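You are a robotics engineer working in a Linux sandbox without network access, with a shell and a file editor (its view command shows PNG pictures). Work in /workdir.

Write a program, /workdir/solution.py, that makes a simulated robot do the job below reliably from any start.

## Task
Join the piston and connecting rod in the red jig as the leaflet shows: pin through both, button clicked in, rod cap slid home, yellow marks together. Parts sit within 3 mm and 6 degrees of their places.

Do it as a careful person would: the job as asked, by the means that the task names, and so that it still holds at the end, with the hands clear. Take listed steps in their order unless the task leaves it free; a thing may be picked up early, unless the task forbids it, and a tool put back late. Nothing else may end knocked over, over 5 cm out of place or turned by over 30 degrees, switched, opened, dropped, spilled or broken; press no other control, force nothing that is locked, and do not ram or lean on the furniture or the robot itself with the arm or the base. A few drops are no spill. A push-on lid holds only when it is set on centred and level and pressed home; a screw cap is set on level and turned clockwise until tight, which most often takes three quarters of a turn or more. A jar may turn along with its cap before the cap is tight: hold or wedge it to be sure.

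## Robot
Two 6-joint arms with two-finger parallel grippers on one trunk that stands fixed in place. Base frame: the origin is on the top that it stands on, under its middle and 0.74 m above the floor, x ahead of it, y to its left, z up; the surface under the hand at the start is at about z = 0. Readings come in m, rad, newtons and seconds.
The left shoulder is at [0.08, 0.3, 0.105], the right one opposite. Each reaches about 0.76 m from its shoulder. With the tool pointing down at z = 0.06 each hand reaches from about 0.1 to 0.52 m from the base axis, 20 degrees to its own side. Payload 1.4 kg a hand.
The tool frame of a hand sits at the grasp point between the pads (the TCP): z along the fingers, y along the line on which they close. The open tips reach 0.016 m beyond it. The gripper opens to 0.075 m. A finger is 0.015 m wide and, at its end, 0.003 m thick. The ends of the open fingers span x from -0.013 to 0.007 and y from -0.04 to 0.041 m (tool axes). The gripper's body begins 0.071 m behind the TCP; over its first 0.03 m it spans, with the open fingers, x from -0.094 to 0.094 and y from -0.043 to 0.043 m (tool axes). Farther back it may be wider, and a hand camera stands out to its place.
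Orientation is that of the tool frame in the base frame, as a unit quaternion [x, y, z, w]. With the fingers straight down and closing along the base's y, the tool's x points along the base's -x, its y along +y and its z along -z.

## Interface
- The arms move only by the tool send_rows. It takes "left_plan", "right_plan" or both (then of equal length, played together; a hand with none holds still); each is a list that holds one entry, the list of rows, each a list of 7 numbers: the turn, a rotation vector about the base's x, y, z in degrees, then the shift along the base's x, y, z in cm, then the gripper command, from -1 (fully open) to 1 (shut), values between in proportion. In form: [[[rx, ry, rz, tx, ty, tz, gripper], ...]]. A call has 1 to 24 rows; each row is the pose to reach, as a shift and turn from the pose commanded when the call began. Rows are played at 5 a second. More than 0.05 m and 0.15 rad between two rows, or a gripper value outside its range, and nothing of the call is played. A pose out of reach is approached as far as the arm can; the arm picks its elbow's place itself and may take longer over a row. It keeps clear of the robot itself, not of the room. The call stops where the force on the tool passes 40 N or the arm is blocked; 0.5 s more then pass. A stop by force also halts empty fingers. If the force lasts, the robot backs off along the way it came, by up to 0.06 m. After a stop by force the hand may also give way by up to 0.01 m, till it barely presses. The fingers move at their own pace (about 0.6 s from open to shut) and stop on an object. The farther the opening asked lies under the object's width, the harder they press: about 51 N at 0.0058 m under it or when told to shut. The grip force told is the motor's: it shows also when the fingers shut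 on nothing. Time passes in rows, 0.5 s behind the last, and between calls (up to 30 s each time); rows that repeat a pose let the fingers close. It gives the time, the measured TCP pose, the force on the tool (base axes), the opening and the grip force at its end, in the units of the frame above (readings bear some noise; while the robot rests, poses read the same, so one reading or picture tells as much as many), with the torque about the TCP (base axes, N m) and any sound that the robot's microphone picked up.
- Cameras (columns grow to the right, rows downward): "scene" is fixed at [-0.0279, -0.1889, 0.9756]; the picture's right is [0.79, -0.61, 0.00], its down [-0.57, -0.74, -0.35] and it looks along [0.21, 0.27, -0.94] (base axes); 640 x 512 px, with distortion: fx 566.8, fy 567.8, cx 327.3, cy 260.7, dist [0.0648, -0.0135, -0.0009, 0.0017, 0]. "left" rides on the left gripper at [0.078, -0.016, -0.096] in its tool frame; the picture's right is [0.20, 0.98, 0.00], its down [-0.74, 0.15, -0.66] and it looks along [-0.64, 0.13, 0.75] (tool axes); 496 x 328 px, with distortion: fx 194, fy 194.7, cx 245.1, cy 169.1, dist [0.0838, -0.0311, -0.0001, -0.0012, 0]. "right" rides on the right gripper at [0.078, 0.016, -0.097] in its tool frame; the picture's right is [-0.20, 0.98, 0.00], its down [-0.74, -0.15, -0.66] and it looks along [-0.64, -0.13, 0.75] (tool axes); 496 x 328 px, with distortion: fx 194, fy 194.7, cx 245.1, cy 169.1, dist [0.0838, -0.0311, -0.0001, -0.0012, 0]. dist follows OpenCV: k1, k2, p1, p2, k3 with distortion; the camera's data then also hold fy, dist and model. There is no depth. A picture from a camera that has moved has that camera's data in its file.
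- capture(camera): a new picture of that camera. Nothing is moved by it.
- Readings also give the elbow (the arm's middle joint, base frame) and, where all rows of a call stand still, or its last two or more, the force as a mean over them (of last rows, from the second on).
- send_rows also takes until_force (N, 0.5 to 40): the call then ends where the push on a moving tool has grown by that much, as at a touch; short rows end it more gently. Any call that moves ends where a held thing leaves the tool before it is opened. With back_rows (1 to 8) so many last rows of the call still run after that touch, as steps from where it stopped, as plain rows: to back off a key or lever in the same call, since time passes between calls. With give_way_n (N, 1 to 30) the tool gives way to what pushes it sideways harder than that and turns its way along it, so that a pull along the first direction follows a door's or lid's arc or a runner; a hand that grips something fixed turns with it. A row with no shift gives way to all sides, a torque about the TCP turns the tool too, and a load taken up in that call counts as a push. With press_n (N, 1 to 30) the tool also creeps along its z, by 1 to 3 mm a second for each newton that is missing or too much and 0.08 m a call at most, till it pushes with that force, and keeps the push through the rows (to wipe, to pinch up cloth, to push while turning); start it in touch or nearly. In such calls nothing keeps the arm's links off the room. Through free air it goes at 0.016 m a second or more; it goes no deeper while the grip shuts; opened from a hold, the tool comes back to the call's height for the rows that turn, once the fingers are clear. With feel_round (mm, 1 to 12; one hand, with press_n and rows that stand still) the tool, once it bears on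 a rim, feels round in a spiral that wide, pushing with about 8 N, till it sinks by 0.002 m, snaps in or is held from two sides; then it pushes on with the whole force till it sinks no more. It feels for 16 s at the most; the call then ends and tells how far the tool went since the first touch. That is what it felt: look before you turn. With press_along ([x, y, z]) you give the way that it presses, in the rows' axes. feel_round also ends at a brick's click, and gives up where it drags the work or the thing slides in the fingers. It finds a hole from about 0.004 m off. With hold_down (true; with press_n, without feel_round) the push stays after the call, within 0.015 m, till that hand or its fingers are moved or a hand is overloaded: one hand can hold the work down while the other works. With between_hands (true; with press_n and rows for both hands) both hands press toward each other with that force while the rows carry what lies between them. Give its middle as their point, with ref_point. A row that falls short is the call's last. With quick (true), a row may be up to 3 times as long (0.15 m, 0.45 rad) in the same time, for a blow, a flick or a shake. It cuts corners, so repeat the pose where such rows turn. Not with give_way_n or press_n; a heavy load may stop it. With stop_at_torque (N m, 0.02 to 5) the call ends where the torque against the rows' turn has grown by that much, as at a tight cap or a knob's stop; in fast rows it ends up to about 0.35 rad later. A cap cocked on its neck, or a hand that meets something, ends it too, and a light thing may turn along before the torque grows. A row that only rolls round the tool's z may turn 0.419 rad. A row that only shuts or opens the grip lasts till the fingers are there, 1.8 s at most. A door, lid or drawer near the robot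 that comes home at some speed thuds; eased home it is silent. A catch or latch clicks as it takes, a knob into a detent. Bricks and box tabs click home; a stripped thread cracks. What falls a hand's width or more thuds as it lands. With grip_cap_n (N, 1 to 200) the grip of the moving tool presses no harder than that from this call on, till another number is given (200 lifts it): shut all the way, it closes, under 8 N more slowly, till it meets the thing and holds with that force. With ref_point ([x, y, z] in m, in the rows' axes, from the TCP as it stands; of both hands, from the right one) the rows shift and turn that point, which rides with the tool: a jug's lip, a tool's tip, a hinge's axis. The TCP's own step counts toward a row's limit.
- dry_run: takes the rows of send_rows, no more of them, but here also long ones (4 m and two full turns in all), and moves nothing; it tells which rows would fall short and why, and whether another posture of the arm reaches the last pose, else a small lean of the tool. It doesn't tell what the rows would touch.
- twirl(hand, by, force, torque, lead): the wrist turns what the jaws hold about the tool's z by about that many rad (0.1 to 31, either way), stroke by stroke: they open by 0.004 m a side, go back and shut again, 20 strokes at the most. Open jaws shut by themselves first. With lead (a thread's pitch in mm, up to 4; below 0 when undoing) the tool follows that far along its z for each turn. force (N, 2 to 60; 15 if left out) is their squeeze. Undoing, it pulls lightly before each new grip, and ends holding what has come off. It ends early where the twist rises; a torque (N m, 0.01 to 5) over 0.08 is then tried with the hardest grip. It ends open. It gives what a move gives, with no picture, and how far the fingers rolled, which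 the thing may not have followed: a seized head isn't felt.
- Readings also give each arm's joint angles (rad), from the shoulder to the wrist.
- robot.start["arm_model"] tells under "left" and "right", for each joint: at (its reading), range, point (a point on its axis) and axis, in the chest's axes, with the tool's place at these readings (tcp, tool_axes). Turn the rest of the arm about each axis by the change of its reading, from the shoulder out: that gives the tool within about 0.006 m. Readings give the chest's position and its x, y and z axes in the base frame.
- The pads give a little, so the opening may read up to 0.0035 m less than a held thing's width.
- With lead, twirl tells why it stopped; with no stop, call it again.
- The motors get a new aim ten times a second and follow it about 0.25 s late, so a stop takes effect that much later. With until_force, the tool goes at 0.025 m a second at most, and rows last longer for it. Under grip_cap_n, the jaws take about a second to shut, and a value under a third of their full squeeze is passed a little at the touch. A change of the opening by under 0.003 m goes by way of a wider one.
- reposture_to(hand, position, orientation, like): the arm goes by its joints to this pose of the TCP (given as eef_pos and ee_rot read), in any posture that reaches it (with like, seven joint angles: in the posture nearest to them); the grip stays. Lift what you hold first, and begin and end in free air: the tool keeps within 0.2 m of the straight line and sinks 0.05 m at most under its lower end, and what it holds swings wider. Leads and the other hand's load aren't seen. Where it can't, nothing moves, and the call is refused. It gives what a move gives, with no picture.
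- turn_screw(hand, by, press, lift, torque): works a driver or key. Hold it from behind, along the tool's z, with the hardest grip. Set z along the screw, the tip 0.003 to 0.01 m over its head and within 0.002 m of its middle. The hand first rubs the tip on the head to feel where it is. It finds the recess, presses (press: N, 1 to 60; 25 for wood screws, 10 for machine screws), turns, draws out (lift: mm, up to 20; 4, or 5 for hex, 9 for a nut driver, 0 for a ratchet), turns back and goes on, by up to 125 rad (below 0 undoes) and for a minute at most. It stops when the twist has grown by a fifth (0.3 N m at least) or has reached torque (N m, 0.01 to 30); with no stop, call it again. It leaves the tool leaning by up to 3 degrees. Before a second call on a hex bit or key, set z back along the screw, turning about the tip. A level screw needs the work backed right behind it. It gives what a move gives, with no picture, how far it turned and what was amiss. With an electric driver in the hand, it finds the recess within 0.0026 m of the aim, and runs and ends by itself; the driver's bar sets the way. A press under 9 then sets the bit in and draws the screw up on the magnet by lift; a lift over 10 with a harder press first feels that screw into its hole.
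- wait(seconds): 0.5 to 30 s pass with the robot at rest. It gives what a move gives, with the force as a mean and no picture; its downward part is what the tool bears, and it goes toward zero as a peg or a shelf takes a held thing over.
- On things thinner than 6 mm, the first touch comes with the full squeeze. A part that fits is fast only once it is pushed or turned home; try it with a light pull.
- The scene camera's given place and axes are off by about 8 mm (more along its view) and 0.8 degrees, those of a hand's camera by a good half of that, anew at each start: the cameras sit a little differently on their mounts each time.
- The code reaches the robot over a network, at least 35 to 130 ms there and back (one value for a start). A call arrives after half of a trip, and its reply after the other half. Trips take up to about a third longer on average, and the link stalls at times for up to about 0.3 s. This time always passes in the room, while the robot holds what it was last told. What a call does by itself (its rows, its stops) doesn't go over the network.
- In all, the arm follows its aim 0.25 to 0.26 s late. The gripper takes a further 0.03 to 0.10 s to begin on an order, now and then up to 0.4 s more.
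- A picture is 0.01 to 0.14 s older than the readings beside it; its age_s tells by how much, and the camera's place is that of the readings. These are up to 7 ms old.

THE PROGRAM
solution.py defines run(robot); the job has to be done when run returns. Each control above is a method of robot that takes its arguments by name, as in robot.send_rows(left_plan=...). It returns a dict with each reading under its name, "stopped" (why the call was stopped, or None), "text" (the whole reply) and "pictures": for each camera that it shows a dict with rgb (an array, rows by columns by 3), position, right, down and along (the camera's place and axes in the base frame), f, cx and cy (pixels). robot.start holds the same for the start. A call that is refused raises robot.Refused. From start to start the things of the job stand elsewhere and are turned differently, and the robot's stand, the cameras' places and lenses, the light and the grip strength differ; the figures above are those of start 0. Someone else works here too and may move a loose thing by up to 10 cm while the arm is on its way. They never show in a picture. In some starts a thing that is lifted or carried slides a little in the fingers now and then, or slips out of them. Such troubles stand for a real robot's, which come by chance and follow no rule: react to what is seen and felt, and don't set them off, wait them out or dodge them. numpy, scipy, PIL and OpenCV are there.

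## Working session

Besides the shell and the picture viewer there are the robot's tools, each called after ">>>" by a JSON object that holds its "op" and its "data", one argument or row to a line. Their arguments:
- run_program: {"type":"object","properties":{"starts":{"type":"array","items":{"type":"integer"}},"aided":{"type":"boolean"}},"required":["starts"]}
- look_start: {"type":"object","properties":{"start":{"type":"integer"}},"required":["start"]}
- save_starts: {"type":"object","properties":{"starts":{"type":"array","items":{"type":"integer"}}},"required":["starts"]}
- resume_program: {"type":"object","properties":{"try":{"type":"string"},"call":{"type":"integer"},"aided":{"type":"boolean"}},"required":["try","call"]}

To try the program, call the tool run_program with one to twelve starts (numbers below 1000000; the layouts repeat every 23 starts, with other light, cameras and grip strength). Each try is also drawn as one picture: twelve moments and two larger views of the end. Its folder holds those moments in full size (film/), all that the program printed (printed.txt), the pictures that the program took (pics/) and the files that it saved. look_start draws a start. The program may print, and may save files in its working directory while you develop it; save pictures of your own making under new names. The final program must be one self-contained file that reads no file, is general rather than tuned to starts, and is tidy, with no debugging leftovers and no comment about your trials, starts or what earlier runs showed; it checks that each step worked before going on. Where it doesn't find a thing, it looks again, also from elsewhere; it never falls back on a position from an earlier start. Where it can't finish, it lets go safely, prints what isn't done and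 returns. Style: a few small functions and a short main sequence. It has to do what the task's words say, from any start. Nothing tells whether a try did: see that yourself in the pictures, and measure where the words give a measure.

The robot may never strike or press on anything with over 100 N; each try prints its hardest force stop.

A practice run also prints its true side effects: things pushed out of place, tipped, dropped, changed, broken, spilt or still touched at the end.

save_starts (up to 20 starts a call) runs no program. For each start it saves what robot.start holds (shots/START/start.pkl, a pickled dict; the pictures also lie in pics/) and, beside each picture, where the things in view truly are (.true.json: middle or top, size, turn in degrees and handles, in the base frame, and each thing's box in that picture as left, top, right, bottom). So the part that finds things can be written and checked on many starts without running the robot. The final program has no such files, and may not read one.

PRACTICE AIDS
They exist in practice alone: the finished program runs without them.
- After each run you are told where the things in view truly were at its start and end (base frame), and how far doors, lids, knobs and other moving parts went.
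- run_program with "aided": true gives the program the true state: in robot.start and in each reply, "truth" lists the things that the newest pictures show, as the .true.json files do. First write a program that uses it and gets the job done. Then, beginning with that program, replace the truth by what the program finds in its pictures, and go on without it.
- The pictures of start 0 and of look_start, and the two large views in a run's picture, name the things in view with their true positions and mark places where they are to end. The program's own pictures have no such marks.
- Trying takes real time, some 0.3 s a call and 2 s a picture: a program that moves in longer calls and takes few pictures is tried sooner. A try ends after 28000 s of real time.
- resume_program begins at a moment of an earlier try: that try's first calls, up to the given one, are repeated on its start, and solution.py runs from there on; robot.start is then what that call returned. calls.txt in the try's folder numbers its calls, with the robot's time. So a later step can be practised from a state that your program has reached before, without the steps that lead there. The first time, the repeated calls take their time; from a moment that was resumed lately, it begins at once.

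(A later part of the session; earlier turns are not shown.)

```bash
cd /workdir/dev; cat p8_find.py p9_plan.py
```

```text
# ---------------------------------------------------------------- finding things

# Where the furniture stands from the jig, and the doubt about it (mm, degrees).
FURNITURE = {"cradle": ((-215, 25, 0), (25, 8, 0.3), 1.5), "sockets": ((360, -8, 0), (25, 8, 0.3), 1.5),
             "leaflet": ((70, 225, 0), (110, 30, 0.3), 7)}


def first_views(cell):
    """Pictures in which to seek the jig: with the folded arms turned this way and that, then from the hands."""
    for turn in (0, 0.9):
        for arm in cell.arms:
            arm.rest = np.r_[turn, FOLDED[1:]]
            arm.sweep([arm.rest])
        yield cell.look()
    for arm in cell.arms:
        arm.rest = FOLDED
    for arm, y in itertools.product(cell.arms, (0.1, 0, 0.2)):
        yield cell.look_at(np.array([0.24, y * arm.side, 0]), 0.28, [arm])


def find_jig(cell):
    shape = KINDS["jig"].shape
    for view in filter(None, first_views(cell)):
        for rough in search(view, "jig", 0.28 * X, 0.36, 3)[:2]:
            doubt = spread((8, 8, 1), (0.1, 0.1, 2)) + swing(view.T[:3, 3], rough.T, 8, 2.5 if view.arm else 0.7)
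            starts = [laid(rough.T, 0) @ pose((x, 0, 0)) for x in np.linspace(-0.05, 0.05, 15)]
            fit = max((Fit(view, shape, T, doubt, T, (7, 5, 3, 2, 1.5)) for T in starts), key=merit_of)
            if min(fit.shown, fit.score) > 0.5 and cell.adopt(view, "jig", laid(fit.T, 0), spread((25, 25, 0.2), (0.05, 0.05, 2))):
                return view
    raise Setback("the red jig is nowhere to be seen")


def survey(cell):
    """Folds the arms, finds the furniture and lets each hand's camera learn its errors on the jig."""
    view = find_jig(cell)
    for name, (place, shift, yaw) in FURNITURE.items():
        T = cell.where("jig") @ pose(np.array(place) * MM)
        cell.belief.put(name, T, spread(shift, (0.1, 0.1, yaw), T))
        cell.known.append(name)
        cell.track(view, name)
    cell.choose_rests()
    for arm in cell.arms:
        for along in (0.07, 0.07 - 0.1 * arm.side, 0.07 + 0.05 * arm.side):
            cell.look_at(carry(cell.where("jig"), (along, 0, 0.03)), 0.25, [arm])


def gaps(cell, name, T):
    """How far the points of a part at pose T are from the things that are known."""
    return distance(cell.bodies([name]), carry(T, KINDS[name].shape.at[::5]), 0.01)


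def stands_free(cell, name, T):
    return np.mean(gaps(cell, name, T) < -2 * MM) < 0.12


def sightings(cell, name, tried):
    """Where the recent pictures may show a part, other than at the places tried; the likeliest first."""
    kind, fits = KINDS[name], []
    for view in cell.views[::-1]:
        if name not in view.finds:
            view.screens = cell.bodies() + view.fingers
            view.finds[name] = search(view, name, carry(cell.where("jig"), (0.07, 0, 0)), 0.6, 4)
        fits += [fit for fit in view.finds[name] if fit.merit > kind.sure - 0.15 and stands_free(cell, name, fit.T)
                 and all(np.linalg.norm(fit.T[:3, 3] - place) > 0.03 for place in tried)]
        if any(fit.merit > kind.sure + 0.15 for fit in fits):
            break
    places = np.array([fit.T[:3, 3] for fit in fits])

    def support(fit):
        return fit.merit + 0.02 * min(np.sum(np.linalg.norm(places - fit.T[:3, 3], axis=1) < 0.02), 8)
    return sorted(fits, key=support, reverse=True)


def confirm(cell, name, T):
    """Looks closely for a part on the bench about at T, from as many sides as it takes to tell how it rests."""
    kind, views, rivals = KINDS[name], [], []

    def doubt(T, shift):
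        propped = gaps(cell, name, T).min() < 2 * MM
        return resting_doubt(name, T, shift, 4) + propped * spread((0, 0, 2), (4, 4, 0))

    def merit(rival, view):
        fit = locate(view, kind.shape, rival.T, doubt(rival.T, 2) + swing(view.T[:3, 3], rival.T, 1.5, 0.4), 2)
        return fit.merit * rival.way.allowance * marked(view, kind.shape, fit.T)

    for slant in (0, 40, 30, 20):
        view = cell.close_up(name, T, slant)
        if not view:
            break
        views.append(view)
        fits = search(view, name, carry(T, kind.shape.middle), 0.05 + kind.shape.radius, 2, T)
        rivals = rivals[:3] + [fit for fit in fits if stands_free(cell, name, fit.T)][:5]
        if not rivals:
            break
        merits = np.array([[merit(rival, view) for view in views] for rival in rivals])
        order = np.argsort(-merits.mean(axis=1))
        rivals, merits = [rivals[k] for k in order], merits[order]
        T = rivals[0].T
        if merits[0].max() < kind.sure - 0.15 + 0.05 * len(views):
            break
        lead = min([(merits[0] - row).sum() for row, rival in zip(merits, rivals) if rival.way is not rivals[0].way], default=1)
        if np.sum(merits[0] > kind.sure) > 1 and (lead > 0.12 or len(views) > 3):
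            if cell.adopt(view, name, T, doubt(T, 4)):
                return True
    return False


def find(cell, name):
    """Finds a part in the recent pictures, or else in new ones of where these show the least of the bench."""
    grid = carry(cell.where("jig"), box(np.arange(-0.45, 0.6, 0.03), np.arange(-0.3, 0.37, 0.03), [0.012]))
    reach = np.hypot(grid[:, 0] - 0.06, np.abs(grid[:, 1]) - 0.3)
    grid = grid[(reach > 0.08) & (reach < 0.54) & (cell.clearance(np.c_[grid, 0 * reach]) > 5 * MM)]
    near = np.exp(-np.sum((grid[:, None] - grid) ** 2, axis=2) / 0.09 ** 2)
    open_to_doubt, tried = np.ones(len(grid)), []
    for looked in range(16 if cell.lost.count(name) < 4 else 0):
        while (fits := sightings(cell, name, tried)) and (fits[0].merit > KINDS[name].sure or len(tried) <= looked // 2):
            tried.append(fits[0].T[:3, 3])
            if confirm(cell, name, fits[0].T):
                return
        tried = tried if looked != 8 else []
        shown = [view.shows(grid) * ramp(np.array([view.scale(p) for p in grid]), 350, 900) for view in cell.views]
        spot = np.argmax(near @ (open_to_doubt * np.prod(1 - 0.8 * np.array(shown), axis=0)))
        open_to_doubt *= 1 - 0.8 * near[spot]
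        cell.look_at(grid[spot], 0.24)
    cell.lost.append(name)
    raise Setback(f"the {name} is nowhere to be seen")


def overlook(cell):
    """Looks with the scene camera while both arms are out of the way."""
    for arm in cell.arms:
        cell.use(arm)
    cell.look()


def relocate(cell, name):
    """Finds a part anew that is not quite where it was believed to be."""
    T = cell.where(name)
    cell.forget(name)
    cell.views = []
    if carry(T, KINDS[name].shape.points)[:, 2].min() > 8 * MM:
        for slant in (10, 35):
            view = cell.close_up(name, T, slant)
            fit = view and locate(view, KINDS[name].shape, T, spread(7, 10), 20)
            if fit and fit.score > KINDS[name].sure + 0.05 and cell.adopt(view, name, fit.T, spread(3, 4)):
                if cell.inspect(name, 25):
                    return
                cell.forget(name)
    if not confirm(cell, name, moved(T, -Z * carry(T, KINDS[name].shape.points)[:, 2].min())):
        overlook(cell)
        find(cell, name)


def verify(cell, name):
    """Makes sure by a fresh look where a part is."""
    if name not in cell.belief.mean:
        find(cell, name)
    elif not (name in cell.known and (cell.inspect(name) or cell.inspect(name, 30))):
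        relocate(cell, name)


# ---------------------------------------------------------------- taking hold

HOVER = 0.05
WEIGHTS = {"piston": 3.0, "rod": 4.0, "pin": 0.7, "button": 0.4, "cap": 1.0}


def grasps(site, closing, width, leans, cost=0.0):
    """Tool poses in a part's frame, with width and cost, that close on a site (mm); leans count from -z, or else x."""
    for way, lean in itertools.product((closing, -closing), leans):
        ahead = carry(spin(closing, lean), X if closing[2] else -Z)
        axes = np.array([np.cross(way, ahead), way, ahead]).T
        yield pose(np.array(site) * MM - axes @ PAD, axes), width * MM, cost


def aligned(choices, axis, share, value):
    """Shifts grasps of a flat part along an axis until a share of the fingers' breadth on it lies under a value (mm)."""
    z = np.linspace(-20, 16, 37)
    outline = np.vstack([np.c_[x, 0 * z, z] for x in finger_section(z)[:2]]) * MM
    for grip, width, cost in choices:
        points = carry(grip, outline)
        along = points[points[:, 2] < 9 * MM] @ axis
        yield moved(grip, axis * (value * MM - along.min() - share * np.ptp(along))), width, cost


def unhindered(name, *choices):
    """Those grasps in which nothing wider comes between the fingers, even if they are a little off."""
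    for grip, width, cost in itertools.chain(*choices):
        x, y, z = carry(inv(grip), KINDS[name].shape.at).T / MM
        low, high, _ = finger_section(z)
        if np.abs(y[(z < 18) & (x > low - 2) & (x < high + 2)]).max() * MM < width / 2 + 1.5 * MM:
            yield grip, width, cost


UPRIGHT = range(-40, 41, 10)
GRASPS = {
    "piston": [*unhindered("piston", grasps((-6.9, 0, 17), X, 43.6, UPRIGHT), grasps((-6.9, 0, -17), X, 43.6, range(140, 221, 10)),
                           *(grasps((-3.9, 30 * s, 0), X, 49.6, range(-40 * s, -141 * s, -10 * s), 1) for s in (1, -1)),
                           *(grasps((0, 26 * s, 0), Z, 50.8, range(-35 * s, -146 * s, -10 * s), 1) for s in (1, -1)),
                           *(grasps((2, 26 * s, 0), Z, 50.8, range(-155 * s, -196 * s, -10 * s), 2) for s in (1, -1)))],
    "rod": [*aligned(grasps((85, 0, -1), Y, 22, UPRIGHT), X, 1, 96.5)],
    "pin": [*grasps((0, 0, 15), Y, 18.8, around(10)), *grasps((0, 0, 3), Y, 18.8, around(10), 0.3),
            *grasps((0, 0, 0), Z, 48, range(-30, 31, 15), 3)],
    "button": [*grasps((0, 0, 4), Y, 23, around(10)), *grasps((0, 0, 0), Y, 23, range(100, 261, 10), 0.3)],
    "cap": [*(row for s in (1, -1) for row in aligned(grasps((10.25, 0, 1.5), X, 20.5, UPRIGHT), s * Y, 0, 25.5)
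              if abs(carry(row[0], PAD)[1]) < 36 * MM), *aligned(grasps((25, 0, 0), X, 11.8, UPRIGHT, 4), Y, 0.5, 0),
            *unhindered("cap", *(grasps((10.25, 32 * s, 0), X, 20.5, range(-45 * s, -226 * s, -10 * s), 2) for s in (1, -1)),
                        *(grasps((10.25, 30 * s, 0), Z, 19.8, range(15 * s, -196 * s, -15 * s), 2) for s in (1, -1)))],
}
SLIDING_GRASPS = {"rod": GRASPS["rod"], "cap": [row for row in GRASPS["cap"] if row[1] < 15 * MM]}

# How a part may be set down between two grasps: the attitude in which it comes to rest, and others that tip into it.
PARKINGS = {"piston": [[FLAT], [spin(X, 90)], [spin(X, -90)], [spin(Y, -90)]], "pin": [[FLAT], [spin(Y, 90)]],
            "button": [[FLAT, spin(Y, 20)], [spin(Y, 90), spin(Y, 105)]], "cap": [[FLAT], [spin(X, 90)], [spin(X, -90)]]}


def twins(name, T):
    """The poses that a part's symmetry makes the same as T, as far as they can matter to a grasp."""
    if name not in ("pin", "button"):
        return T[None]
    ends = [T, T @ spin(X, 180)] if name == "pin" else [T]
    if abs(T[2, 2]) > 0.95:
        return np.array([max(ends, key=lambda end: end[2, 2]) @ spin(Z, yaw) for yaw in around(20)])
    return np.array([end @ pose(turn=np.arctan2(-end[2, 1], -end[2, 0]) * Z) for end in ends])


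def backed(tools, distance, width=0):
    """Tool poses short of a grasp: above it, but behind the widest, which reaches in under the piston's crown."""
    tools = tools.copy()
    tools[..., :3, 3] += distance * (-tools[..., :3, 2] if width > 50 * MM else Z)
    return tools


def tightness(margin):
    return np.where(margin > -2 * MM, (np.maximum(6 * MM - margin, 0) / (3 * MM)) ** 2, np.inf)


def strain(arm, tools):
    """What it costs an arm to come down to each of a stack of tool poses, if nothing but the bench is in the way."""
    costs = np.full(tools.shape[:-2], np.inf)
    fit = (tools[..., 2, 2] < -0.55) & (np.abs(tools[..., 2, 1]) < 0.3)
    fit[fit] = slack(arm.readings(tools[fit])) > 0.1
    tools, balls = tools[fit], hand_balls(arm.side, 0.04)
    postures = arm.readings(tools)
    free = np.minimum(slack(postures), slack(arm.readings(raised(tools, HOVER))))
    lowest = (tools[:, 2, :3] @ balls[:, :3].T - balls[:, 3]).min(axis=1, initial=1) + tools[:, 2, 3]
    lean = np.arccos(-tools[:, 2, 2].clip(-1, 1)) / (35 * DEG)
    stretch = np.maximum(np.linalg.norm(tools[:, :2, 3] - (0.06, 0.3 * arm.side), axis=1) - 0.38, 0) / 0.08
    again = sum(1.5 * np.exp(-np.sum((postures - q) ** 2, axis=1) / 0.3 ** 2) for q in arm.tried)
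    costs[fit] = np.where((free > 0.1) & (lowest > 0), 0.5 * (lean ** 2 + lean ** 4 + stretch ** 2) + again
                          + tightness(lowest + 3 * MM) + (np.maximum(0.3 - free, 0) / 0.15) ** 2, np.inf)
    return costs


def crowding(cell, arm, name, tools, widths):
    """What the things around add to the cost of some tool poses, and how wide the fingers had best be open there."""
    costs, openings = np.zeros(len(tools)), np.zeros(len(tools))
    for width in np.unique(widths):
        rows = widths == width
        postures = arm.readings(np.array([backed(tools[rows], distance, width) for distance in (0, 0.015, HOVER)]))
        spare = np.array([max(18 * MM, 0.47 * width), 12 * MM, 7 * MM])
        each = np.array([tightness(cell.room(arm, postures, width + more, [name], -1).min(axis=0)) for more in spare])
        each += np.array([[0], [0.3], [1.2]])
        costs[rows], openings[rows] = each.min(axis=0), width + spare[each.argmin(axis=0)]
    return costs, openings


class Holds:
    """The cost of each grasp by each arm for each of a stack of poses of a part."""

    def __init__(self, cell, name, poses, choices=None):
        self.cell, self.name, self.poses, self.checked = cell, name, poses, set()
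        self.grips, self.widths, extra = map(np.array, zip(*(choices or GRASPS[name])))
        self.costs = np.hstack([strain(arm, poses[:, None] @ self.grips) + extra for arm in cell.arms])
        self.openings = np.zeros_like(self.costs)

    def check(self, rows):
        """Adds the cost of crowding to some rows; tells whether they all had it already."""
        rows = set(rows) - self.checked
        for row, (k, arm) in itertools.product(rows, enumerate(self.cell.arms)):
            usable = np.flatnonzero(np.isfinite(self.costs[row].reshape(2, -1)[k]))
            more, openings = crowding(self.cell, arm, self.name, self.poses[row] @ self.grips[usable], self.widths[usable])
            self.costs[row, usable + k * len(self.grips)] += more
            self.openings[row, usable + k * len(self.grips)] = openings
        self.checked |= rows
        return not rows

    def checked_costs(self):
        self.check(range(len(self.poses)))
        return self.costs

    def hold(self, row, column):
        k, grip = divmod(column, len(self.grips))
        return Hold(self.cell.arms[k], self.poses[row], self.grips[grip], self.widths[grip],
                    self.openings[row, column], self.costs[row, column])


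Hold = collections.namedtuple("Hold", "arm pose grip width opening cost")


def parkings(cell, name):
    """Poses on free spots of the bench, a number for the rest that each leads to, and whether it is that rest."""
    shape, poses, states, final = KINDS[name].shape, [], [], []
    spots = carry(cell.where("jig"), box(np.arange(-0.3, 0.5, 0.085), (-0.16, -0.11, 0.11, 0.16), [0])) * (1, 1, 0)
    spots = spots[np.linalg.norm(spots, axis=1) > 0.14]
    for k, attitudes in enumerate(PARKINGS.get(name, [[FLAT]])):
        upright = len(twins(name, attitudes[0])) > 2
        for (n, spot), attitude, yaw in itertools.product(enumerate(spots), attitudes, around(30)):
            T = resting(shape, [attitude], [yaw])[0]
            poses.append(moved(T, spot - carry(T, shape.middle) * (1, 1, 0)))
            states.append(((k * 100 + n) * 360 + yaw * (not upright)))
            final.append(attitude is attitudes[0])
    poses = np.array(poses)
    free = cell.clearance(place_balls(poses, part_balls(name)), [name]).min(axis=1) > 0.015
    return poses[free], np.unique(np.array(states)[free], return_inverse=True)[1], np.array(final)[free]


def route(holds, states, final):
    """The cheapest chain of grasps from the last state but one to the last, as (row, column, row) and its cost."""
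    placing = holds.costs * np.where(states == states.max(), 2, 1)[:, None] + 0.5 * ~final[:, None]
    picking = np.where(final[:, None], holds.costs, np.inf)
    to_go = np.r_[np.full(states.max(), np.inf), 0]
    for _ in range(5):
        onward = placing + to_go[states][:, None]
        totals = picking + onward.min(axis=0) + 2.5
        np.minimum.at(to_go, states, totals.min(axis=1))
    state, chain = states.max() - 1, []
    while np.isfinite(to_go[state]) and state != states.max() and len(chain) < 5:
        row, column = np.unravel_index(np.where((states == state)[:, None], totals, np.inf).argmin(), totals.shape)
        chain.append((row, column, onward[:, column].argmin()))
        state = states[chain[-1][2]]
    return chain, to_go[-2]


def plan(cell, name, goal):
    """The next grasp on a part's way to a goal, if any, the hold with which it ends, and whether that is at the goal."""
    starts, goals = twins(name, cell.where(name)), twins(name, goal)
    for direct in (True, False):
        poses, states, final = (np.zeros((0, 4, 4)), np.zeros(0, int), np.zeros(0, bool)) if direct else parkings(cell, name)
        states = np.r_[states, np.repeat(states.max(initial=-1) + np.array([1, 2]), (len(starts), len(goals)))]
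        final = np.r_[final, np.ones(len(starts) + len(goals), bool)]
        holds = Holds(cell, name, np.vstack([poses, starts, goals]))
        holds.costs[:len(poses)] += ramp(np.linalg.norm(poses[:, None, :2, 3], axis=2), 0.25, 0.13)
        chain, cost = route(holds, states, final)
        while not holds.check(row for link in chain for row in link[::2]):
            chain, cost = route(holds, states, final)
        if chain and (cost < 6 or not direct):
            start, column, end = chain[0]
            return holds.hold(start, column), holds.hold(end, column), len(chain) == 1
    return None


NUDGES = [row for turn in range(0, 180, 45) for row in grasps((0, 0, 0), carry(spin(Z, turn), X), 0, range(-40, 41, 20))]


def plan_nudge(cell, name, most):
    """How the fingertips come down beside a part and the push that leaves it best placed, if that costs at most so much."""
    T, options = cell.where(name), []
    points = carry(T, KINDS[name].shape.at)
    middle = np.r_[points.mean(axis=0)[:2], max(0.35 * points[:, 2].max(), 12 * MM)]
    for heading, length in itertools.product(around(30), (0.05, 0.1)):
        way = carry(spin(Z, heading), X)
        start = pose(middle + way * (np.min((points - middle) @ way) - 0.02))
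        parts, tips = (np.array([moved(A, way * reach * share) for share in (0.3, 0.6, 1)])
                       for A, reach in ((T, length), (start, length + 0.012)))
        if cell.clearance(place_balls(parts, part_balls(name)), [name]).min() > -3 * MM:
            holds = Holds(cell, None, start[None], NUDGES)
            costs = holds.checked_costs()[0] + Holds(cell, name, tips, NUDGES).checked_costs().max(axis=0)
            cost = costs.min() + min(Holds(cell, name, twins(name, parts[-1])).checked_costs().min(), 20)
            if cost < most:
                cost += 20 * np.linalg.norm(parts[-1, :2, 3] - (0.25, 0))
                options.append((cost, holds.hold(0, costs.argmin()), gap(start, tips[-1])[:3]))
    return min(options, key=lambda option: option[0])[1:] if options else None
```

```bash
cd /workdir/dev; cat p9y_hand.py p9z_job.py
```

```text
# ---------------------------------------------------------------- moving parts

def over(arm, T, width=0):
    """The pose at which a hand hovers over T, a little lower where it does not reach so high."""
    for hover in (backed(T, share * HOVER, width) for share in (1, 0.85, 0.7, 0.4)):
        with contextlib.suppress(Setback):
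            arm.joints(hover)
            return hover
    return T


def rise(arm):
    arm.glide(over(arm, arm.tool()), 0.05)


def take(cell, name, hold):
    """Brings the fingers round a part and shuts them."""
    arm, twin = cell.use(hold.arm), inv(cell.where(name)) @ hold.pose
    cell.belief.derive(name, lambda mean: mean[name] @ twin, np.zeros((6, 6)))
    hover = arm.joints(over(arm, cell.where(name) @ hold.grip, hold.width))
    arm.opening = 0.075 if cell.room(arm, hover, 0.075) > 6 * MM else hold.opening
    arm.tried.append(arm.readings(hold.pose @ hold.grip))
    cell.travel(arm, hover)
    if not cell.sees(cell.look(arm), name):
        verify(cell, name)
        raise Setback(f"the {name} is not under the hand")
    arm.opening, T = hold.opening, cell.where(name) @ hold.grip
    arm.glide(backed(T, 0.035, hold.width))
    arm.glide(T, 0.03)
    arm.settle(T, carry(T, PAD), 1.3 * MM)
    arm.grip(0)
    if not -4.5 * MM < arm.width - hold.width < 2 * MM:
        arm.grip(hold.opening)
        raise Setback(f"the fingers missed the {name}")
    tool, pads = arm.model(arm.q), pose(PAD)

    def in_hand(mean):
        slip = gap(pads, inv(tool(mean)) @ mean[name] @ hold.grip @ pads) * (1, 0, 1, 0, 1, 0)
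        return moved(pads, slip) @ inv(hold.grip @ pads)
    cell.belief.derive(name, in_hand, swing(PAD, inv(hold.grip), (0.8, 0.4, 0.6), (1, 1.5, 1))
                       + spread(0, (0, 0, 4 * (name == "cap")), inv(hold.grip)))
    arm.held, arm.hold = name, hold


class Carrier:
    """A hand that brings a part, or else its fingertips, to a goal. Offsets are in mm along the jig's axes."""

    def __init__(self, cell, hold, goal, feature=(0, 0, 0)):
        self.cell, self.arm, self.name, self.hold = cell, hold.arm, hold.arm.held, hold
        self.goal, self.twin, self.feature = goal, inv(goal()) @ hold.pose, np.array(feature) * MM

    def in_hand(self):
        return self.cell.belief.mean[self.name] if self.name else inv(self.hold.grip)

    def target(self, offset):
        return moved(self.goal() @ self.twin, self.cell.where("jig")[:3, :3] @ offset * MM)

    def tool(self, offset):
        return self.target(offset) @ inv(self.in_hand())

    def point(self):
        return carry(self.arm.tool() @ self.in_hand(), self.feature)

    def offset(self):
        return (self.point() - carry(self.target((0, 0, 0)), self.feature)) @ self.cell.where("jig")[:3, :3] / MM

    def look(self):
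        """Tells whether the part is seen in the fingers."""
        return self.cell.sees(self.cell.look(self.arm), self.name)

    def arrive(self):
        """Lifts the part and carries it over the goal."""
        self.arm.weight = WEIGHTS[self.name]
        rise(self.arm)
        seen = self.look()
        self.cell.travel(self.arm, self.arm.joints(over(self.arm, self.tool((0, 0, 0)))))
        return self.look() or seen

    def line_up(self, offset, within=0.8, length=0.03, force=None):
        """Goes to an offset, looks, and corrects; tells whether the part was seen."""
        self.go(offset, force)
        seen = self.look()
        self.arm.settle(self.tool(offset), carry(self.target(offset), self.feature), within * MM, length, self.push(force))
        return seen

    def push(self, force):
        return None if force is None else self.cell.where("jig")[:3, :3] @ force

    def go(self, offset, force=None):
        self.arm.glide(self.tool(offset), 0.025, self.push(force))
        return self.offset()

    def lower(self, above, depth, spots, within=0.8):
        """Pecks at spots round the goal until the part goes down to within a depth of it."""
        for k, (x, y) in enumerate(spots):
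            if not self.line_up((x, y, above), within) and k:
                break
            *aside, height = self.go((x, y, -3), (0, 0, 0))
            if height < depth + 0.3 * k and np.hypot(*aside) < 5:
                return
        raise Setback(f"the {self.name} does not go down into its place")

    def press(self, force):
        self.arm.press(self.push(force), self.point())
        return self.offset()

    def let_go(self, flat=None):
        """Opens the fingers and lifts the hand; the part is taken to lie flat at a height if one is given."""
        model = self.cell.model(self.name)
        self.cell.belief.derive(self.name, lambda mean: model(mean) if flat is None else laid(model(mean), flat),
                                spread((1, 1, 0.5), (0.7, 0.7, 1)))
        self.arm.held = None
        self.arm.grip(self.hold.opening)
        rise(self.arm)
        self.arm.opening = 0.075


def set_down(cell, hold):
    """Puts the part in a hand down on the bench, and looks how it came to rest."""
    hand = Carrier(cell, hold, lambda: hold.pose)
    hand.arrive()
    hand.go((0, 0, 6))
    hand.go((0, 0, -3), (0, 0, 0))
    hand.let_go()
    relocate(cell, hand.name)


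def nudge(cell, name, hold, push):
    """Pushes a part along the bench with the fingertips, out of a place where it is hard to grasp."""
    arm, T = cell.use(hold.arm), hold.pose @ hold.grip
    arm.tried.append(arm.readings(T))
    cell.travel(arm, arm.joints(over(arm, T)))
    arm.opening = hold.opening
    arm.glide(T, 0.03)
    cell.belief.put(name, moved(cell.where(name), push), spread(10, 10))
    arm.glide(moved(T, push), 0.025, 2 * unit(push))
    arm.glide(moved(T, push - 0.01 * unit(push)))
    rise(arm)
    arm.opening = 0.075
    relocate(cell, name)


def fetch(cell, name, goal, feature=(0, 0, 0)):
    """Brings a part over its goal, by way of the bench if no single grasp will do."""
    verify(cell, name)
    for _ in range(5):
        link = plan(cell, name, goal())
        cost = link[0].cost if link else np.inf
        if cost > 7 and (push := plan_nudge(cell, name, cost - 3)):
            nudge(cell, name, *push)
            continue
        if not link:
            break
        start, end, direct = link
        take(cell, name, start)
        if direct:
            hand = Carrier(cell, end, goal, feature)
            if not hand.arrive():
                raise Setback(f"the {name} does not sit in the fingers as it should")
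            return hand
        set_down(cell, end)
    raise Setback(f"the {name} cannot be brought into a good grasp")


def take_to_slide(cell, name, goal):
    """Grasps a part where it lies on the jig in a way that also suits the end of its slide."""
    holds = Holds(cell, name, np.array([cell.where(name), goal()]), SLIDING_GRASPS[name])
    costs = holds.checked_costs().sum(axis=0)
    if not np.isfinite(costs.min()):
        raise Setback(f"no way to slide the {name}")
    take(cell, name, holds.hold(0, costs.argmin()))
    hand = Carrier(cell, holds.hold(1, costs.argmin()), goal)
    hand.look()
    return hand


def fingertips_on(cell, name, top, opening):
    """Sets the fingertips on a part that stands in the bore, so many mm above its middle."""
    def goal():
        return pose(cell.where(name)[:3, 3] + top * MM * Z)

    holds = Holds(cell, name, twins("button", goal()), [*grasps((0, 0, 5), Y, 0, range(-30, 31, 10))])
    if not np.isfinite(holds.checked_costs().min()):
        raise Setback(f"no way to press on the {name}")
    hand = Carrier(cell, holds.hold(*np.unravel_index(holds.costs.argmin(), holds.costs.shape)), goal)
    arm = cell.use(hand.arm)
    arm.tried.append(arm.readings(hand.tool((0, 0, 0))))
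    cell.travel(arm, arm.joints(over(arm, hand.tool((0, 0, 0)))))
    hand.look()
    arm.opening = opening
    hand.line_up((0, 0, 9), 1.2)
    hand.go((0, 0, -3), (0, 0, 0))
    return hand


def free_hands(cell):
    """After a setback: lets go of what lies on something, puts back what is in the air, and lifts the hands."""
    for arm in cell.arms:
        name, hold = arm.held, arm.hold
        if name:
            arm.send([arm.aim] * 3)
        if name and arm.width < 0.4 * hold.width:
            print(f"To report: the {name} slipped from the fingers and was dropped.")
            cell.belief.derive(name, cell.model(name), spread(10, 10))
            arm.held, arm.weight = None, 0.0
            rise(arm)
            relocate(cell, name)
        elif name and arm.weight:
            set_down(cell, hold)
        elif name:
            Carrier(cell, hold, lambda: hold.pose).let_go()
        elif cell.room(arm, arm.q, floor=cell.floor()) < 0.015:
            rise(arm)
        arm.opening = 0.075


# ---------------------------------------------------------------- the job

# In mm: the height of the parts' middle plane on the jig, the seated piston's place along the jig,
# the rod from its eye to its split face, and the seated button above the middle of the bore.
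LEVEL, SEAT, ROD_LENGTH, BUTTON_SEAT = 51.0, -26.9, 139.1, 29.4
PECKS = ((0, 0), (0, 0), (1.5, 0), (-1.5, 0), (0, 1.5), (0, -1.5))


def on_jig(cell, x):
    return cell.where("jig") @ pose((x * MM, 0, LEVEL * MM))


def bore(cell, z=0):
    return pose(cell.where("piston")[:3, 3] + z * MM * Z, cell.where("jig")[:3, :3])


def along_rod(cell, x):
    return laid(cell.where("rod") @ pose((x * MM, 0, 0)), cell.where("rod")[2, 3])


def lies_at(cell, name, goal, shift, turn):
    """Whether a part is known to lie within so many mm and degrees of a goal, along and about its axes."""
    if name not in cell.known:
        return False
    T = inv(goal) @ cell.where(name)
    tilt = min(angle(twin[:3, 2], Z) for twin in twins(name, T)) if name in ("pin", "button") else rotvec(T[:3, :3]) / DEG
    return np.all(np.abs(T[:3, 3]) < np.array(shift) * MM) and np.all(np.abs(tilt) < turn)


def piston_seated(cell):
    return lies_at(cell, "piston", on_jig(cell, SEAT), (3, 3.5, 2.5), (2.5, 4, 4))


def rod_laid(cell):
    return lies_at(cell, "rod", on_jig(cell, 0), (45, 8, 2.5), (4, 2, 5))


def rod_home(cell):
    return rod_laid(cell) and lies_at(cell, "rod", moved(bore(cell), cell.where("jig")[:3, 0] * -0.7 * MM), (2.7, 1.3, 2.5), 4)


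def pin_entered(cell, proud=46):
    """Whether the pin stands in the bore, at most so many mm above its place."""
    return "piston" in cell.known and lies_at(cell, "pin", bore(cell), (4, 4, proud), 10)


def pin_home(cell):
    return pin_entered(cell, 4)


def button_entered(cell):
    return pin_home(cell) and lies_at(cell, "button", bore(cell, BUTTON_SEAT + 1), (2.2, 2.2, 3.5), 14)


def button_clicked(cell):
    """Whether the button was heard to snap in, and has not popped out since."""
    return cell.sounds[-1:] == ["snap"]


def cap_laid(cell):
    return rod_laid(cell) and lies_at(cell, "cap", along_rod(cell, ROD_LENGTH + 28), (35, 6, 2.5), (3.2, 7, 10))


def cap_home(cell):
    return rod_laid(cell) and lies_at(cell, "cap", along_rod(cell, ROD_LENGTH - 0.6), (1.6, 2, 2.5), (6, 6, 1.7))


def seat_piston(cell):
    hand = fetch(cell, "piston", lambda: on_jig(cell, SEAT))
    hand.line_up((0, 0, 32), 1.2)
    hand.lower(13, 1.8, ((0, 0), (-1, 0), (0, 1.2), (0, -1.2), (1.2, 0), (-2.2, 0)))
    hand.go((-4, 0, -2), (-1, 0, -2))
    hand.look()
    hand.let_go(LEVEL * MM)
    verify(cell, "piston")
    cell.inspect("piston", 35)


def lay(cell, name, goal, feature):
    hand = fetch(cell, name, goal, feature)
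    hand.lower(12, 2.2, ((0, 0), (0, 2), (0, -2), (0, 0)), 1)
    hand.let_go(LEVEL * MM)
    verify(cell, name)


def lay_rod(cell):
    lay(cell, "rod", lambda: on_jig(cell, 20), (130, 0, 0))


def slide_rod(cell):
    hand, drag = take_to_slide(cell, "rod", lambda: bore(cell)), np.array([-2.5, 0, 0])
    if hand.offset()[0] > 25:
        hand.line_up((33, 0, 0), 1, 0.06, drag)
    for _ in range(3):
        hand.line_up((12, 0, 0), 0.8, 0.06, drag * np.sign(hand.offset()[0] - 12))
        hand.go((-5, 0, 0), drag)
        hand.look()
        if hand.offset()[0] < 2 and abs(hand.offset()[1]) < 0.9:
            break
    if hand.offset()[0] > 15:
        hand.go((45, 0, 0), -drag)
    hand.let_go(LEVEL * MM)
    verify(cell, "rod")
    verify(cell, "piston")


def shows_pin_end(cell, view):
    """Whether the bore shows a bright ring round a dark middle."""
    circles = (carry(bore(cell, z), level(arc(radius), 0) * MM) for radius, z in ((2.5, 23), (6.7, 23), (13.5, 28)))
    hole, end, boss = (np.median(sample(view.colour, view.project(circle)[None])[..., 2]) for circle in circles)
    return end > max(2.5 * hole, 0.5 * boss)


def look_for_pin(cell):
    """Tells whether the pin stands out of the bore, shows its end in it, or leans in its mouth."""
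    cell.forget("pin")
    shape = KINDS["pin"].shape
    for slant in (20, 0, 0):
        view = cell.look_at(bore(cell, 28)[:3, 3], 0.17, slant=slant)
        if not view or not cell.sees(view, "piston"):
            continue
        fits = [locate(view, shape, bore(cell, z), spread((1, 1, 4), 2)) for z in range(10, 46, 7)]
        if max(fits, key=merit_of).score < 0.55 and shows_pin_end(cell, view):
            cell.belief.derive("pin", lambda mean: mean["piston"], spread(0.1, 0.1))
            cell.known.append("pin")
            return True
        leaning = locate(view, shape, bore(cell, 47), swing(bore(cell, 26)[:3, 3], bore(cell, 47), 1.5, (15, 15, 1)), 10)
        fit = max(*fits, leaning, key=merit_of)
        if fit.score > 0.55 and cell.adopt(view, "pin", fit.T, spread(1.5, 2)):
            return True
    return False


def insert_pin(cell):
    if "pin" not in cell.known and look_for_pin(cell):
        return
    hand = fetch(cell, "pin", lambda: bore(cell, 30), (0, 0, -24))
    hand.lower(28, 15, PECKS)
    if hand.offset()[2] > 2:
        hand.press((0, 0, -6))
    hand.let_go()
    look_for_pin(cell)


def push_pin(cell):
    hand = fingertips_on(cell, "pin", 24, 9 * MM)
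    hand.go((0, 0, (bore(cell, -2)[2, 3] - cell.where("pin")[2, 3]) / MM), (0, 0, 0))
    hand.press((0, 0, -12))
    rise(hand.arm)
    hand.arm.opening = 0.075
    look_for_pin(cell)


def click(hand, forces):
    """Presses ever harder until the button is heard to snap in."""
    for force in forces:
        if not button_clicked(hand.cell):
            hand.press((0, 0, -force))


def insert_button(cell):
    hand = fetch(cell, "button", lambda: bore(cell, BUTTON_SEAT + 0.6), (0, 0, -7.5))
    hand.lower(10, 3.5, PECKS)
    click(hand, [7])
    hand.let_go()
    verify(cell, "button")


def push_button(cell):
    hand = fingertips_on(cell, "button", 7.3, 0)
    click(hand, (8, 16, 28))
    rise(hand.arm)
    hand.arm.opening = 0.075
    verify(cell, "button")


def lay_cap(cell):
    lay(cell, "cap", lambda: along_rod(cell, ROD_LENGTH + 48), (0, 0, 0))


def slide_cap(cell):
    hand = take_to_slide(cell, "cap", lambda: along_rod(cell, ROD_LENGTH))
    if hand.offset()[0] > 27:
        hand.line_up((37, 0, 3), 0.7, force=(0, 0, 1))
        hand.go((35, 0, -1), (0, 0, -0.5))
        for side in (0, 1, -1, 1, -1):
            if hand.go((23, 4 * side, -1), (-1.5, 1.5 * side, -1))[0] < 28:
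                break
    if hand.offset()[0] < 28:
        hand.go((-3, 0, 0), (-2, 0, 0))
        hand.press((-8, 0, -1))
        hand.press((-14, 0, -1))
        hand.look()
    else:
        hand.go((42, 0, 0), (1, 0, 0))
    hand.let_go(LEVEL * MM)
    verify(cell, "cap")


def next_step(cell):
    """The step that the parts call for as they lie now, or None when the job is done."""
    if not (pin_home(cell) or button_clicked(cell)):
        rod_inside = "piston" in cell.known and lies_at(cell, "rod", bore(cell), (30, 20, 5), 10)
        if not (piston_seated(cell) or rod_inside):
            return seat_piston
        if not (rod_laid(cell) or rod_inside):
            return lay_rod
        if not (rod_home(cell) or pin_entered(cell, 32)):
            return slide_rod
        return push_pin if pin_entered(cell) else insert_pin
    if not button_clicked(cell):
        return push_button if button_entered(cell) else insert_button
    if not cap_home(cell):
        return slide_cap if cap_laid(cell) else lay_cap
    return None


def attempt(cell, step):
    """Does a step; after a setback, frees the hands for the next."""
    for action in (step, free_hands, free_hands, free_hands):
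        try:
            return action(cell)
        except (Setback, cell.robot.Refused) as trouble:
            print(f"Setback: {trouble}.")


def find_parts(cell):
    overlook(cell)
    for name in ("rod", "piston", "cap", "button", "pin"):
        with contextlib.suppress(Setback):
            find(cell, name)


def assemble(cell):
    tries = collections.Counter()
    while (step := next_step(cell)) and tries[step] < 9:
        tries[step] += 1
        attempt(cell, step)
        if next_step(cell) is not step:
            for arm in cell.arms:
                arm.tried = []


def retire(cell):
    for arm in cell.arms:
        cell.use(arm)


def run(robot):
    cell = Cell(robot)
    attempt(cell, survey)
    if "jig" in cell.known:
        attempt(cell, find_parts)
        assemble(cell)
        attempt(cell, retire)
    for text, done in (("piston in the cradle", piston_seated), ("pin through piston and rod", pin_home),
                       ("button clicked in", button_clicked), ("cap slid home", cap_home)):
        print(f"{text}: {'done' if 'jig' in cell.known and done(cell) else 'NOT done'}")
```

```bash
cd /workdir/dev; for s in 246 248 251; do echo == $s; grep -E "^STEP|^PRINT" /workdir/runs/028_start$s/notes.txt | tr '\n' ';' | cut -c1-900; echo; done; ./r t38.py 028 2>&1 | cut -c1-250 | head -30; cat seg.sh; cat t23.py | head -30
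```

```text
== 246
STEP survey call 0;STEP find_parts call 18;STEP seat_piston call 48;STEP lay_rod call 76;STEP slide_rod call 99;STEP insert_pin call 125;STEP push_pin call 148;PRINT Setback: the left arm was held up: out of reach.;STEP push_pin call 159;STEP insert_button call 171;STEP push_button call 203;STEP lay_cap call 213;PRINT Setback: the fingers missed the cap.;STEP lay_cap call 223;STEP slide_cap call 248;STEP retire call 272;PRINT piston in the cradle: done;PRINT pin through piston and rod: done;PRINT button clicked in: done;PRINT cap slid home: done;

== 248
STEP survey call 0;STEP find_parts call 18;STEP seat_piston call 43;STEP lay_rod call 107;STEP slide_rod call 132;STEP insert_pin call 161;STEP insert_button call 188;PRINT Setback: the right arm was held up: out of reach.;STEP insert_button call 194;STEP push_button call 240;STEP lay_cap call 255;PRINT Setback: the cap is not under the hand.;STEP lay_cap call 268;STEP slide_cap call 290;STEP retire call 310;PRINT piston in the cradle: done;PRINT pin through piston and rod: done;PRINT button clicked in: done;PRINT cap slid home: done;

== 251
STEP survey call 0;STEP find_parts call 21;STEP seat_piston call 50;STEP lay_rod call 80;STEP slide_rod call 100;STEP insert_pin call 126;STEP insert_button call 146;PRINT Setback: the fingers missed the button.;STEP insert_button call 155;STEP push_button call 219;STEP lay_cap call 228;STEP slide_cap call 270;STEP retire call 297;PRINT piston in the cradle: done;PRINT pin through piston and rod: done;PRINT button clicked in: done;PRINT cap slid home: done;

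028_start246 157 left  row 7 (row 7: the arm would meet the robot's body; short by 0.004 m and 0.017 rad) [0.2505, 0.234, 0.0911] [ 0.31 -0.43  2.3   0.93  1.52 -0.08]
028_start248 192 right row 18 (row 18: the arm would meet the robot's body; short by 0.003 m and 0.017 rad) [0.195, -0.2947, 0.0758] [-0.79 -0.26  2.45  1.27  1.14  0.84]
#!/bin/bash
# seg.sh run from to : notes between two STEP call numbers
awk -v a=$2 -v b=$3 '/^STEP/{n=$NF} n>=a && n<b' /workdir/runs/$1/notes.txt | sed -E 's/ (crad|sock|leaf|fing)=[^ ]*//g; s/  +/ /g; s/\[ /[/g; s/ \]/]/g; s/^look [0-9]+ /look /' | cut -c1-${4:-170}
"t23 run thing scale half calls... : crops round a thing, looks chosen by call number"
from t10 import *
R=rec(sys.argv[1]); n=sys.argv[2]; sc=float(sys.argv[3]); half=int(sys.argv[4]); ims=[]; lab=[]
for a in sys.argv[5:]:
    plain=a.endswith('p'); c=int(a.rstrip('p')); l=min(R['looks'],key=lambda l:abs(l['call']-c)); v=remake(l)
    T=l['things'].get(n); p=carry(T,KINDS[n].shape.middle) if T is not None else np.array(tru(l,n)['centre'])
    ims.append(draw(v,[] if plain else [s for s in v.screens if s[0] not in (FIXTURES,BACKDROP)],sc,(p,half))); lab.append(f"c{l['call']}")
sheet(ims,max(1,int(1990//ims[0].shape[1])),labels=lab)
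```

```bash
cd /workdir/dev; ./seg.sh 028_start246 148 171 150 | head -50; echo; ./seg.sh 028_start246 213 224 150 | head -40
```

```text
STEP push_pin call 148
look left c151 jig=0.67/0.3/0 rod=0.68/0.8/1 pist=0.59/0.8/0 cap=0.64/1.0/0 pin=0.75/0.8/3
 go((0,0,9),None) c152 at [-0.9 -0.1 11.8] [0.8 -0.1 0.3] F[3. -1.5 2.7] w9.9 
look left c153 jig=0.65/0.5/0 rod=0.62/0.7/1 pist=0.64/0.8/0 cap=0.66/1.0/1 pin=0.82/0.7/1
 line_up((0,0,9),1.2) c154 at [-0.8 0.2 9.4] [-0.1 0.3 0.6] F[-1.8 2. -0.4] w9.9 
 go((0,0,-3),(0,0,0)) c155 at [-0.3 0.5 -1.2] [0.5 -0.1 0.5] F[3.4 -0.5 3.6] w9.9 
 go((0,0,(-33.24633306688069)),(0,0,0)) c156 at [0.8 0.7 -29.4] [0.1 -0.1 0.] F[0. 1.7 9.1] w9.7 
PRINT Setback: the left arm was held up: out of reach.
after c159: piston [-26.6 0. 51.5] [-0.4 -0.3 -0.2] rod [-27.5 0.2 51.] [-0.1 -0.2 0.1] pin [-26.7 -0.4 82.7] [1.2 -0.3 0.1] 
STEP push_pin call 159
look left c161 rod=0.73/0.2/0 pist=0.56/0.8/0 cap=0.76/0.5/2 pin=0.23/0.8/1
 go((0,0,9),None) c162 at [-0.6 -0.7 8.5] [-0.1 0.1 0.1] F[4.8 0.8 3.4] w8.2 
look left c163 rod=0.68/0.4/1 pist=0.57/0.8/0 cap=0.68/0.4/1 pin=0.04/0.7/0
 line_up((0,0,9),1.2) c163 at [-0.3 -0.1 8.5] [-0.2 0.1 0.] F[4.8 0.8 3.4] w8.2 
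 go((0,0,-3),(0,0,0)) c164 at [-0.4 0.4 -1.7] [0.3 -0. 0.1] F[4.3 -1.1 2.5] w8.2 
 go((0,0,(-33.24853036697086)),(0,0,0)) c165 at [0. -0.6 -30.2] [-0.1 0.1 -0.1] F[-0.6 0.2 6.8] w8.2 
 press((0,0,-12),) c167 at [0.4 -1.4 -30.7] [-0.4 0. -0.1] F[0.2 1.6 3.7] w8.0 
look left c171 jig=0.70/0.6/3 rod=0.60/0.8/1 pist=0.51/0.9/4 cap=0.71/0.6/1
after c171: piston [-26.8 0. 51.5] [-0.4 -0.3 -0.2] rod [-27.4 0.1 51.1] [0. -0.1 0.1] pin [-26.8 0. 51.5] [-0.4 -0.3 -0.2] 

STEP lay_cap call 213
look left c215 jig=0.55/0.4/0 cap=0.73/1.0/4
take cap left lean 1 open 39 cost 1.0 c215 cap [0.423 0.002 0.006] tilt 1
look left c217 jig=0.68/0.4/0 rod=0.45/0.5/3 cap=0.68/1.0/1
PRINT Setback: the fingers missed the cap.
after c223: piston [-26.6 -0.1 51.6] [-0.3 -0.2 -0.1] rod [-27.2 0. 51.1] [-0. -0. 0.1] pin [-26.6 -0.1 51.6] [-0.3 -0.2 -0.1] button [-26.6 -0.2 82.6
STEP lay_cap call 223
look left c225 jig=0.55/0.3/1 cap=0.00/1.0/0
look left c227 cap=0.00/1.0/0
relocate cap c227
look left c229 jig=0.47/0.4/0
look left c231
confirm True c231 cap [0.37 0.02 0.007] tilt 1
take cap left lean 1 open 39 cost 0.9 c231 cap [0.37 0.02 0.007] tilt 1
look left c234 jig=0.62/0.4/0 rod=0.55/0.4/2 cap=0.65/1.0/2
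 width 19.7 in hand [0.3 0. -0.2 0. -2.8 0.]
look left c239 jig=0.58/0.5/1 rod=0.52/0.6/1 cap=0.73/0.9/1
look left c241 jig=0.68/0.5/0 rod=0.65/0.8/2 pist=0.47/0.3/0 cap=0.68/0.9/0
 arrive() c241 at [-0.3 1.9 51.2] [0.6 -0.2 -0.] F[-5. 5.2 -3.9] w19.7 snap
 go((0,0,12),None) c242 at [-0.4 -0. 11.4] [0.1 -0. -0.1] F[-0.2 0.6 2.8] w19.7 snap
look left c243 jig=0.65/0.5/0 rod=0.67/0.8/1 cap=0.66/0.9/0
 line_up((0,0,12),1) c243 at [-0.8 -0.3 11.5] [0.1 0. -0.2] F[-0.2 0.6 2.8] w19.7 snap
 go((0,0,-3),(0,0,0)) c244 at [-0.5 -0.5 -1.] [-0.1 0.1 -0.1] F[0. 1.4 3.3] w19.7 snap
 let_go(0.051000000000000004,) c246 at [0. 0. 0.] [0. 0. -0.] F[0.2 0.6 -3.3] w38.8 snap
look left c248 jig=0.71/0.6/1 rod=0.53/0.7/0 pist=0.57/0.3/1 cap=0.64/0.8/0
after c248: piston [-26.5 -0.1 51.5] [-0.3 -0.2 -0.1] rod [-26.9 -0. 51.1] [-0.1 0. 0.1] pin [-26.5 -0.1 51.5] [-0.3 -0.2 -0.1] button [-26.6 -0.2 82.
```

```bash
cd /workdir/dev; ./seg.sh 028_start251 146 219 150 | head -120; cat t50.py | head -20; cat t57.py | head -30
```

```text
STEP insert_button call 146
look left c148 jig=0.56/0.3/0 butt=0.63/1.0/0
take button left lean 20 open 41 cost 0.2 c148 button [0.176 0.157 0.007] tilt 0
look left c150 jig=0.66/0.7/0 rod=0.54/0.7/2 butt=0.65/1.0/0
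PRINT Setback: the fingers missed the button.
after c155: piston [-26.5 0.5 51.1] [-0.3 -0. -0.3] rod [-26.9 0.8 51.] [-0.2 -0. -0.2] pin [-26.5 0.5 51.1] [-0.3 -0. -0.3] 
STEP insert_button call 155
look left c157 jig=0.55/0.7/1 butt=0.00/1.0/0
look left c159 jig=0.67/0.3/0 cap=0.61/1.0/2 butt=0.00/1.0/0
relocate button c159
look left c161 jig=0.61/0.2/0 cap=0.50/0.4/3
confirm False c161 button [0.176 0.157 0.007] tilt 0
look scene c165 jig=0.54/0.7/0 rod=0.51/0.8/1 pist=0.49/0.9/0
look left c167 
confirm False c167 button [0.318 0.726 0.008] tilt 180
look right c171 jig=0.71/0.4/1 rod=0.40/0.2/0
look right c173 jig=0.65/0.7/3 rod=0.60/0.5/0
confirm True c173 button [0.137 0.231 0.007] tilt 0
take button left lean 10 open 41 cost 0.2 c173 button [0.137 0.231 0.007] tilt 0
look left c177 cap=0.61/0.4/1 butt=0.66/1.0/0
 width 21.2 in hand [-0.7 0. -1.5 0. 0.2 0.]
set_down lean 10 at [0.322 0.462 0.008] tilt 0
look left c182 cap=0.61/0.4/0 butt=0.76/0.5/1
look left c185 butt=0.75/0.5/0
 arrive() c185 at [-0.1 0. 52.5] [0. 0.6 -1.] F[-4.8 -5.2 -3.1] w21.2 
 go((0,0,6),) c186 at [-1. 0.6 11.3] [0.1 0.9 -0.5] F[0.1 -0.2 3.] w21.2 
 go((0,0,-3),(0,0,0)) c187 at [-0.1 0.5 -0.3] [0.2 0.2 -0.3] F[-0.2 -0.8 3.7] w21.2 
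 let_go() c189 at [0. 0. 0.] [-0. 0. 0.] F[0. -1. -5.1] w41.4 
relocate button c189
look left c191 
look left c193 pist=0.53/0.2/2
confirm True c193 button [0.322 0.463 0.007] tilt 0
take button left lean 20 open 41 cost 0.2 c193 button [0.322 0.463 0.007] tilt 0
look left c196 jig=0.43/0.5/0 pist=0.62/0.6/0 butt=0.59/1.0/0
 width 21.2 in hand [1. 0. 0.3 0. -2.8 0.]
look left c203 jig=0.48/0.5/0 rod=0.64/0.2/0 pist=0.68/0.3/0 butt=0.62/0.7/1
look left c206 pist=0.47/0.9/0 butt=0.50/0.7/0
 arrive() c206 at [-0.5 -1. 52.5] [0.3 0.2 -0.3] F[-8.3 0.9 -4.9] w21.2 
 go((0,0,10),None) c207 at [-2. -0.3 11.3] [0.2 0.3 0.1] F[0.4 1.4 2.5] w21.2 
look left c208 pist=0.53/0.7/0 butt=0.39/0.7/0
 line_up((0,0,10),0.8) c212 at [-0. 0.4 10.7] [0.6 -0.3 -0.5] F[1.6 -0.3 -0.4] w21.2 
 go((0,0,-3),(0,0,0)) c213 at [-0.2 0.2 1.1] [0.2 0.2 -0.3] F[2. 1.8 6.2] w21.2 
 press((0,0,-7),) c215 at [-0.4 -0.3 1.4] [0.2 0.2 -0.2] F[0.9 -0.5 1.6] w21.2 
 let_go() c217 at [0. 0. 0.] [-0. -0. 0.] F[-7.2 -0.1 -5.] w41.4 
look left c219 jig=0.70/0.4/1 rod=0.59/0.6/0 pist=0.43/0.9/1 butt=0.70/1.0/0
after c219: piston [-26.4 0.5 51.2] [-0.3 -0. -0.2] rod [-26.8 0.8 50.9] [-0.2 -0.1 -0.1] pin [-26.4 0.5 51.2] [-0.3 -0. -0.2] button [-26.5 0.4 82.7]
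"t50 run part from to : truth of a part, when it changes"
from t10 import *
R=rec(sys.argv[1]); last=None; J=R['looks'][-1]['things']['jig']
for i,(k,kw,r) in enumerate(R['calls']):
    if not int(sys.argv[3])<=i<=int(sys.argv[4]) or not r.get('truth'): continue
    t=tru(r,sys.argv[2])
    if t and (last is None or np.linalg.norm(np.array(t['centre'])-last['centre'])>.002 or abs(t['tilt']-last['tilt'])>3):
        print(i,k[:4],t['centre'],(carry(inv(J),t['centre'])*1000).round(),t['tilt'],t['yaw'],r.get('heard','')); last=t
"own-body margins by the commanded posture, split by hand part; and to the mast"
from lib import *
f='/tmp/post2.pkl'
if not os.path.exists(f):
    P=[]
    for g in sorted(glob.glob('/workdir/runs/02[0-9]_start*/rec.pkl')):
        run=g.split('/')[-2]; R=pickle.load(open(g,'rb')); C=R['calls']
        for m in R['moves']:
            r=C[m['call']][2]; P.append((run,m['call'],1 if m['arm']=='left' else -1,m['goal'],r[m['arm']+'_gripper_width'],False))
        for i,(k,kw,r) in enumerate(C):
            for n,sd in (('left',1),('right',-1)):
                if n+'_plan' in kw and any('out of reach' in a and "robot's body" in b for a,b in r.items()): P.append((run,i,sd,np.array(r[n+'_joint angles'])[JOINTS],r[n+'_gripper_width'],True))
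    pickle.dump(P,open(f,'wb'))
P=pickle.load(open(f,'rb')); rows=[]; n=2*len(FINGER_BALLS)
MAST=Shape(painted(PLAIN, lathe((52, 0), (52, 50), (44, 100), count=12, middle=(-8, 0)),np.vstack([lathe((48, 90), count=8, middle=(-8, 0)), lathe((60, 190), count=8, middle=(-50, 0)),lathe((46, 640), count=8, middle=(-250, 0))])),step=200)
for run,i,sd,q,w,bad in P:
    B=arm_balls(sd,q,hand_balls(sd,w)); k=len(B)-len(hand_balls(sd,w)); H=B[k:]
    rows.append((apart(H[:n],B[:8]),apart(H[n:n+12],B[:8]),apart(H[n+12:],B[:8]),(MAST.distance(B[4:,:3])-B[4:,3]).min(),run,i,bad,w))
print(k,len(rows))
for j,name in enumerate(('fingers','body','camera','mast')):
    ok=sorted((r for r in rows if not r[6]),key=lambda r:r[j])
    print(name,'ok:',' '.join(f'{r[j]*1000:.0f}({r[4][1:3]}_{r[4][9:]})' for r in ok[:22]),'| under 30:',sum(r[j]<.03 for r in ok))
for r in rows:
    if r[6] and not r[4].startswith('027'): print('BAD',r[4],r[5],(np.array(r[:4])*1000).round())
for sd in(1,): B=arm_balls(sd,FOLDED,hand_balls(sd,.075)); print('folded',apart(B[20:],B[:8]))
```

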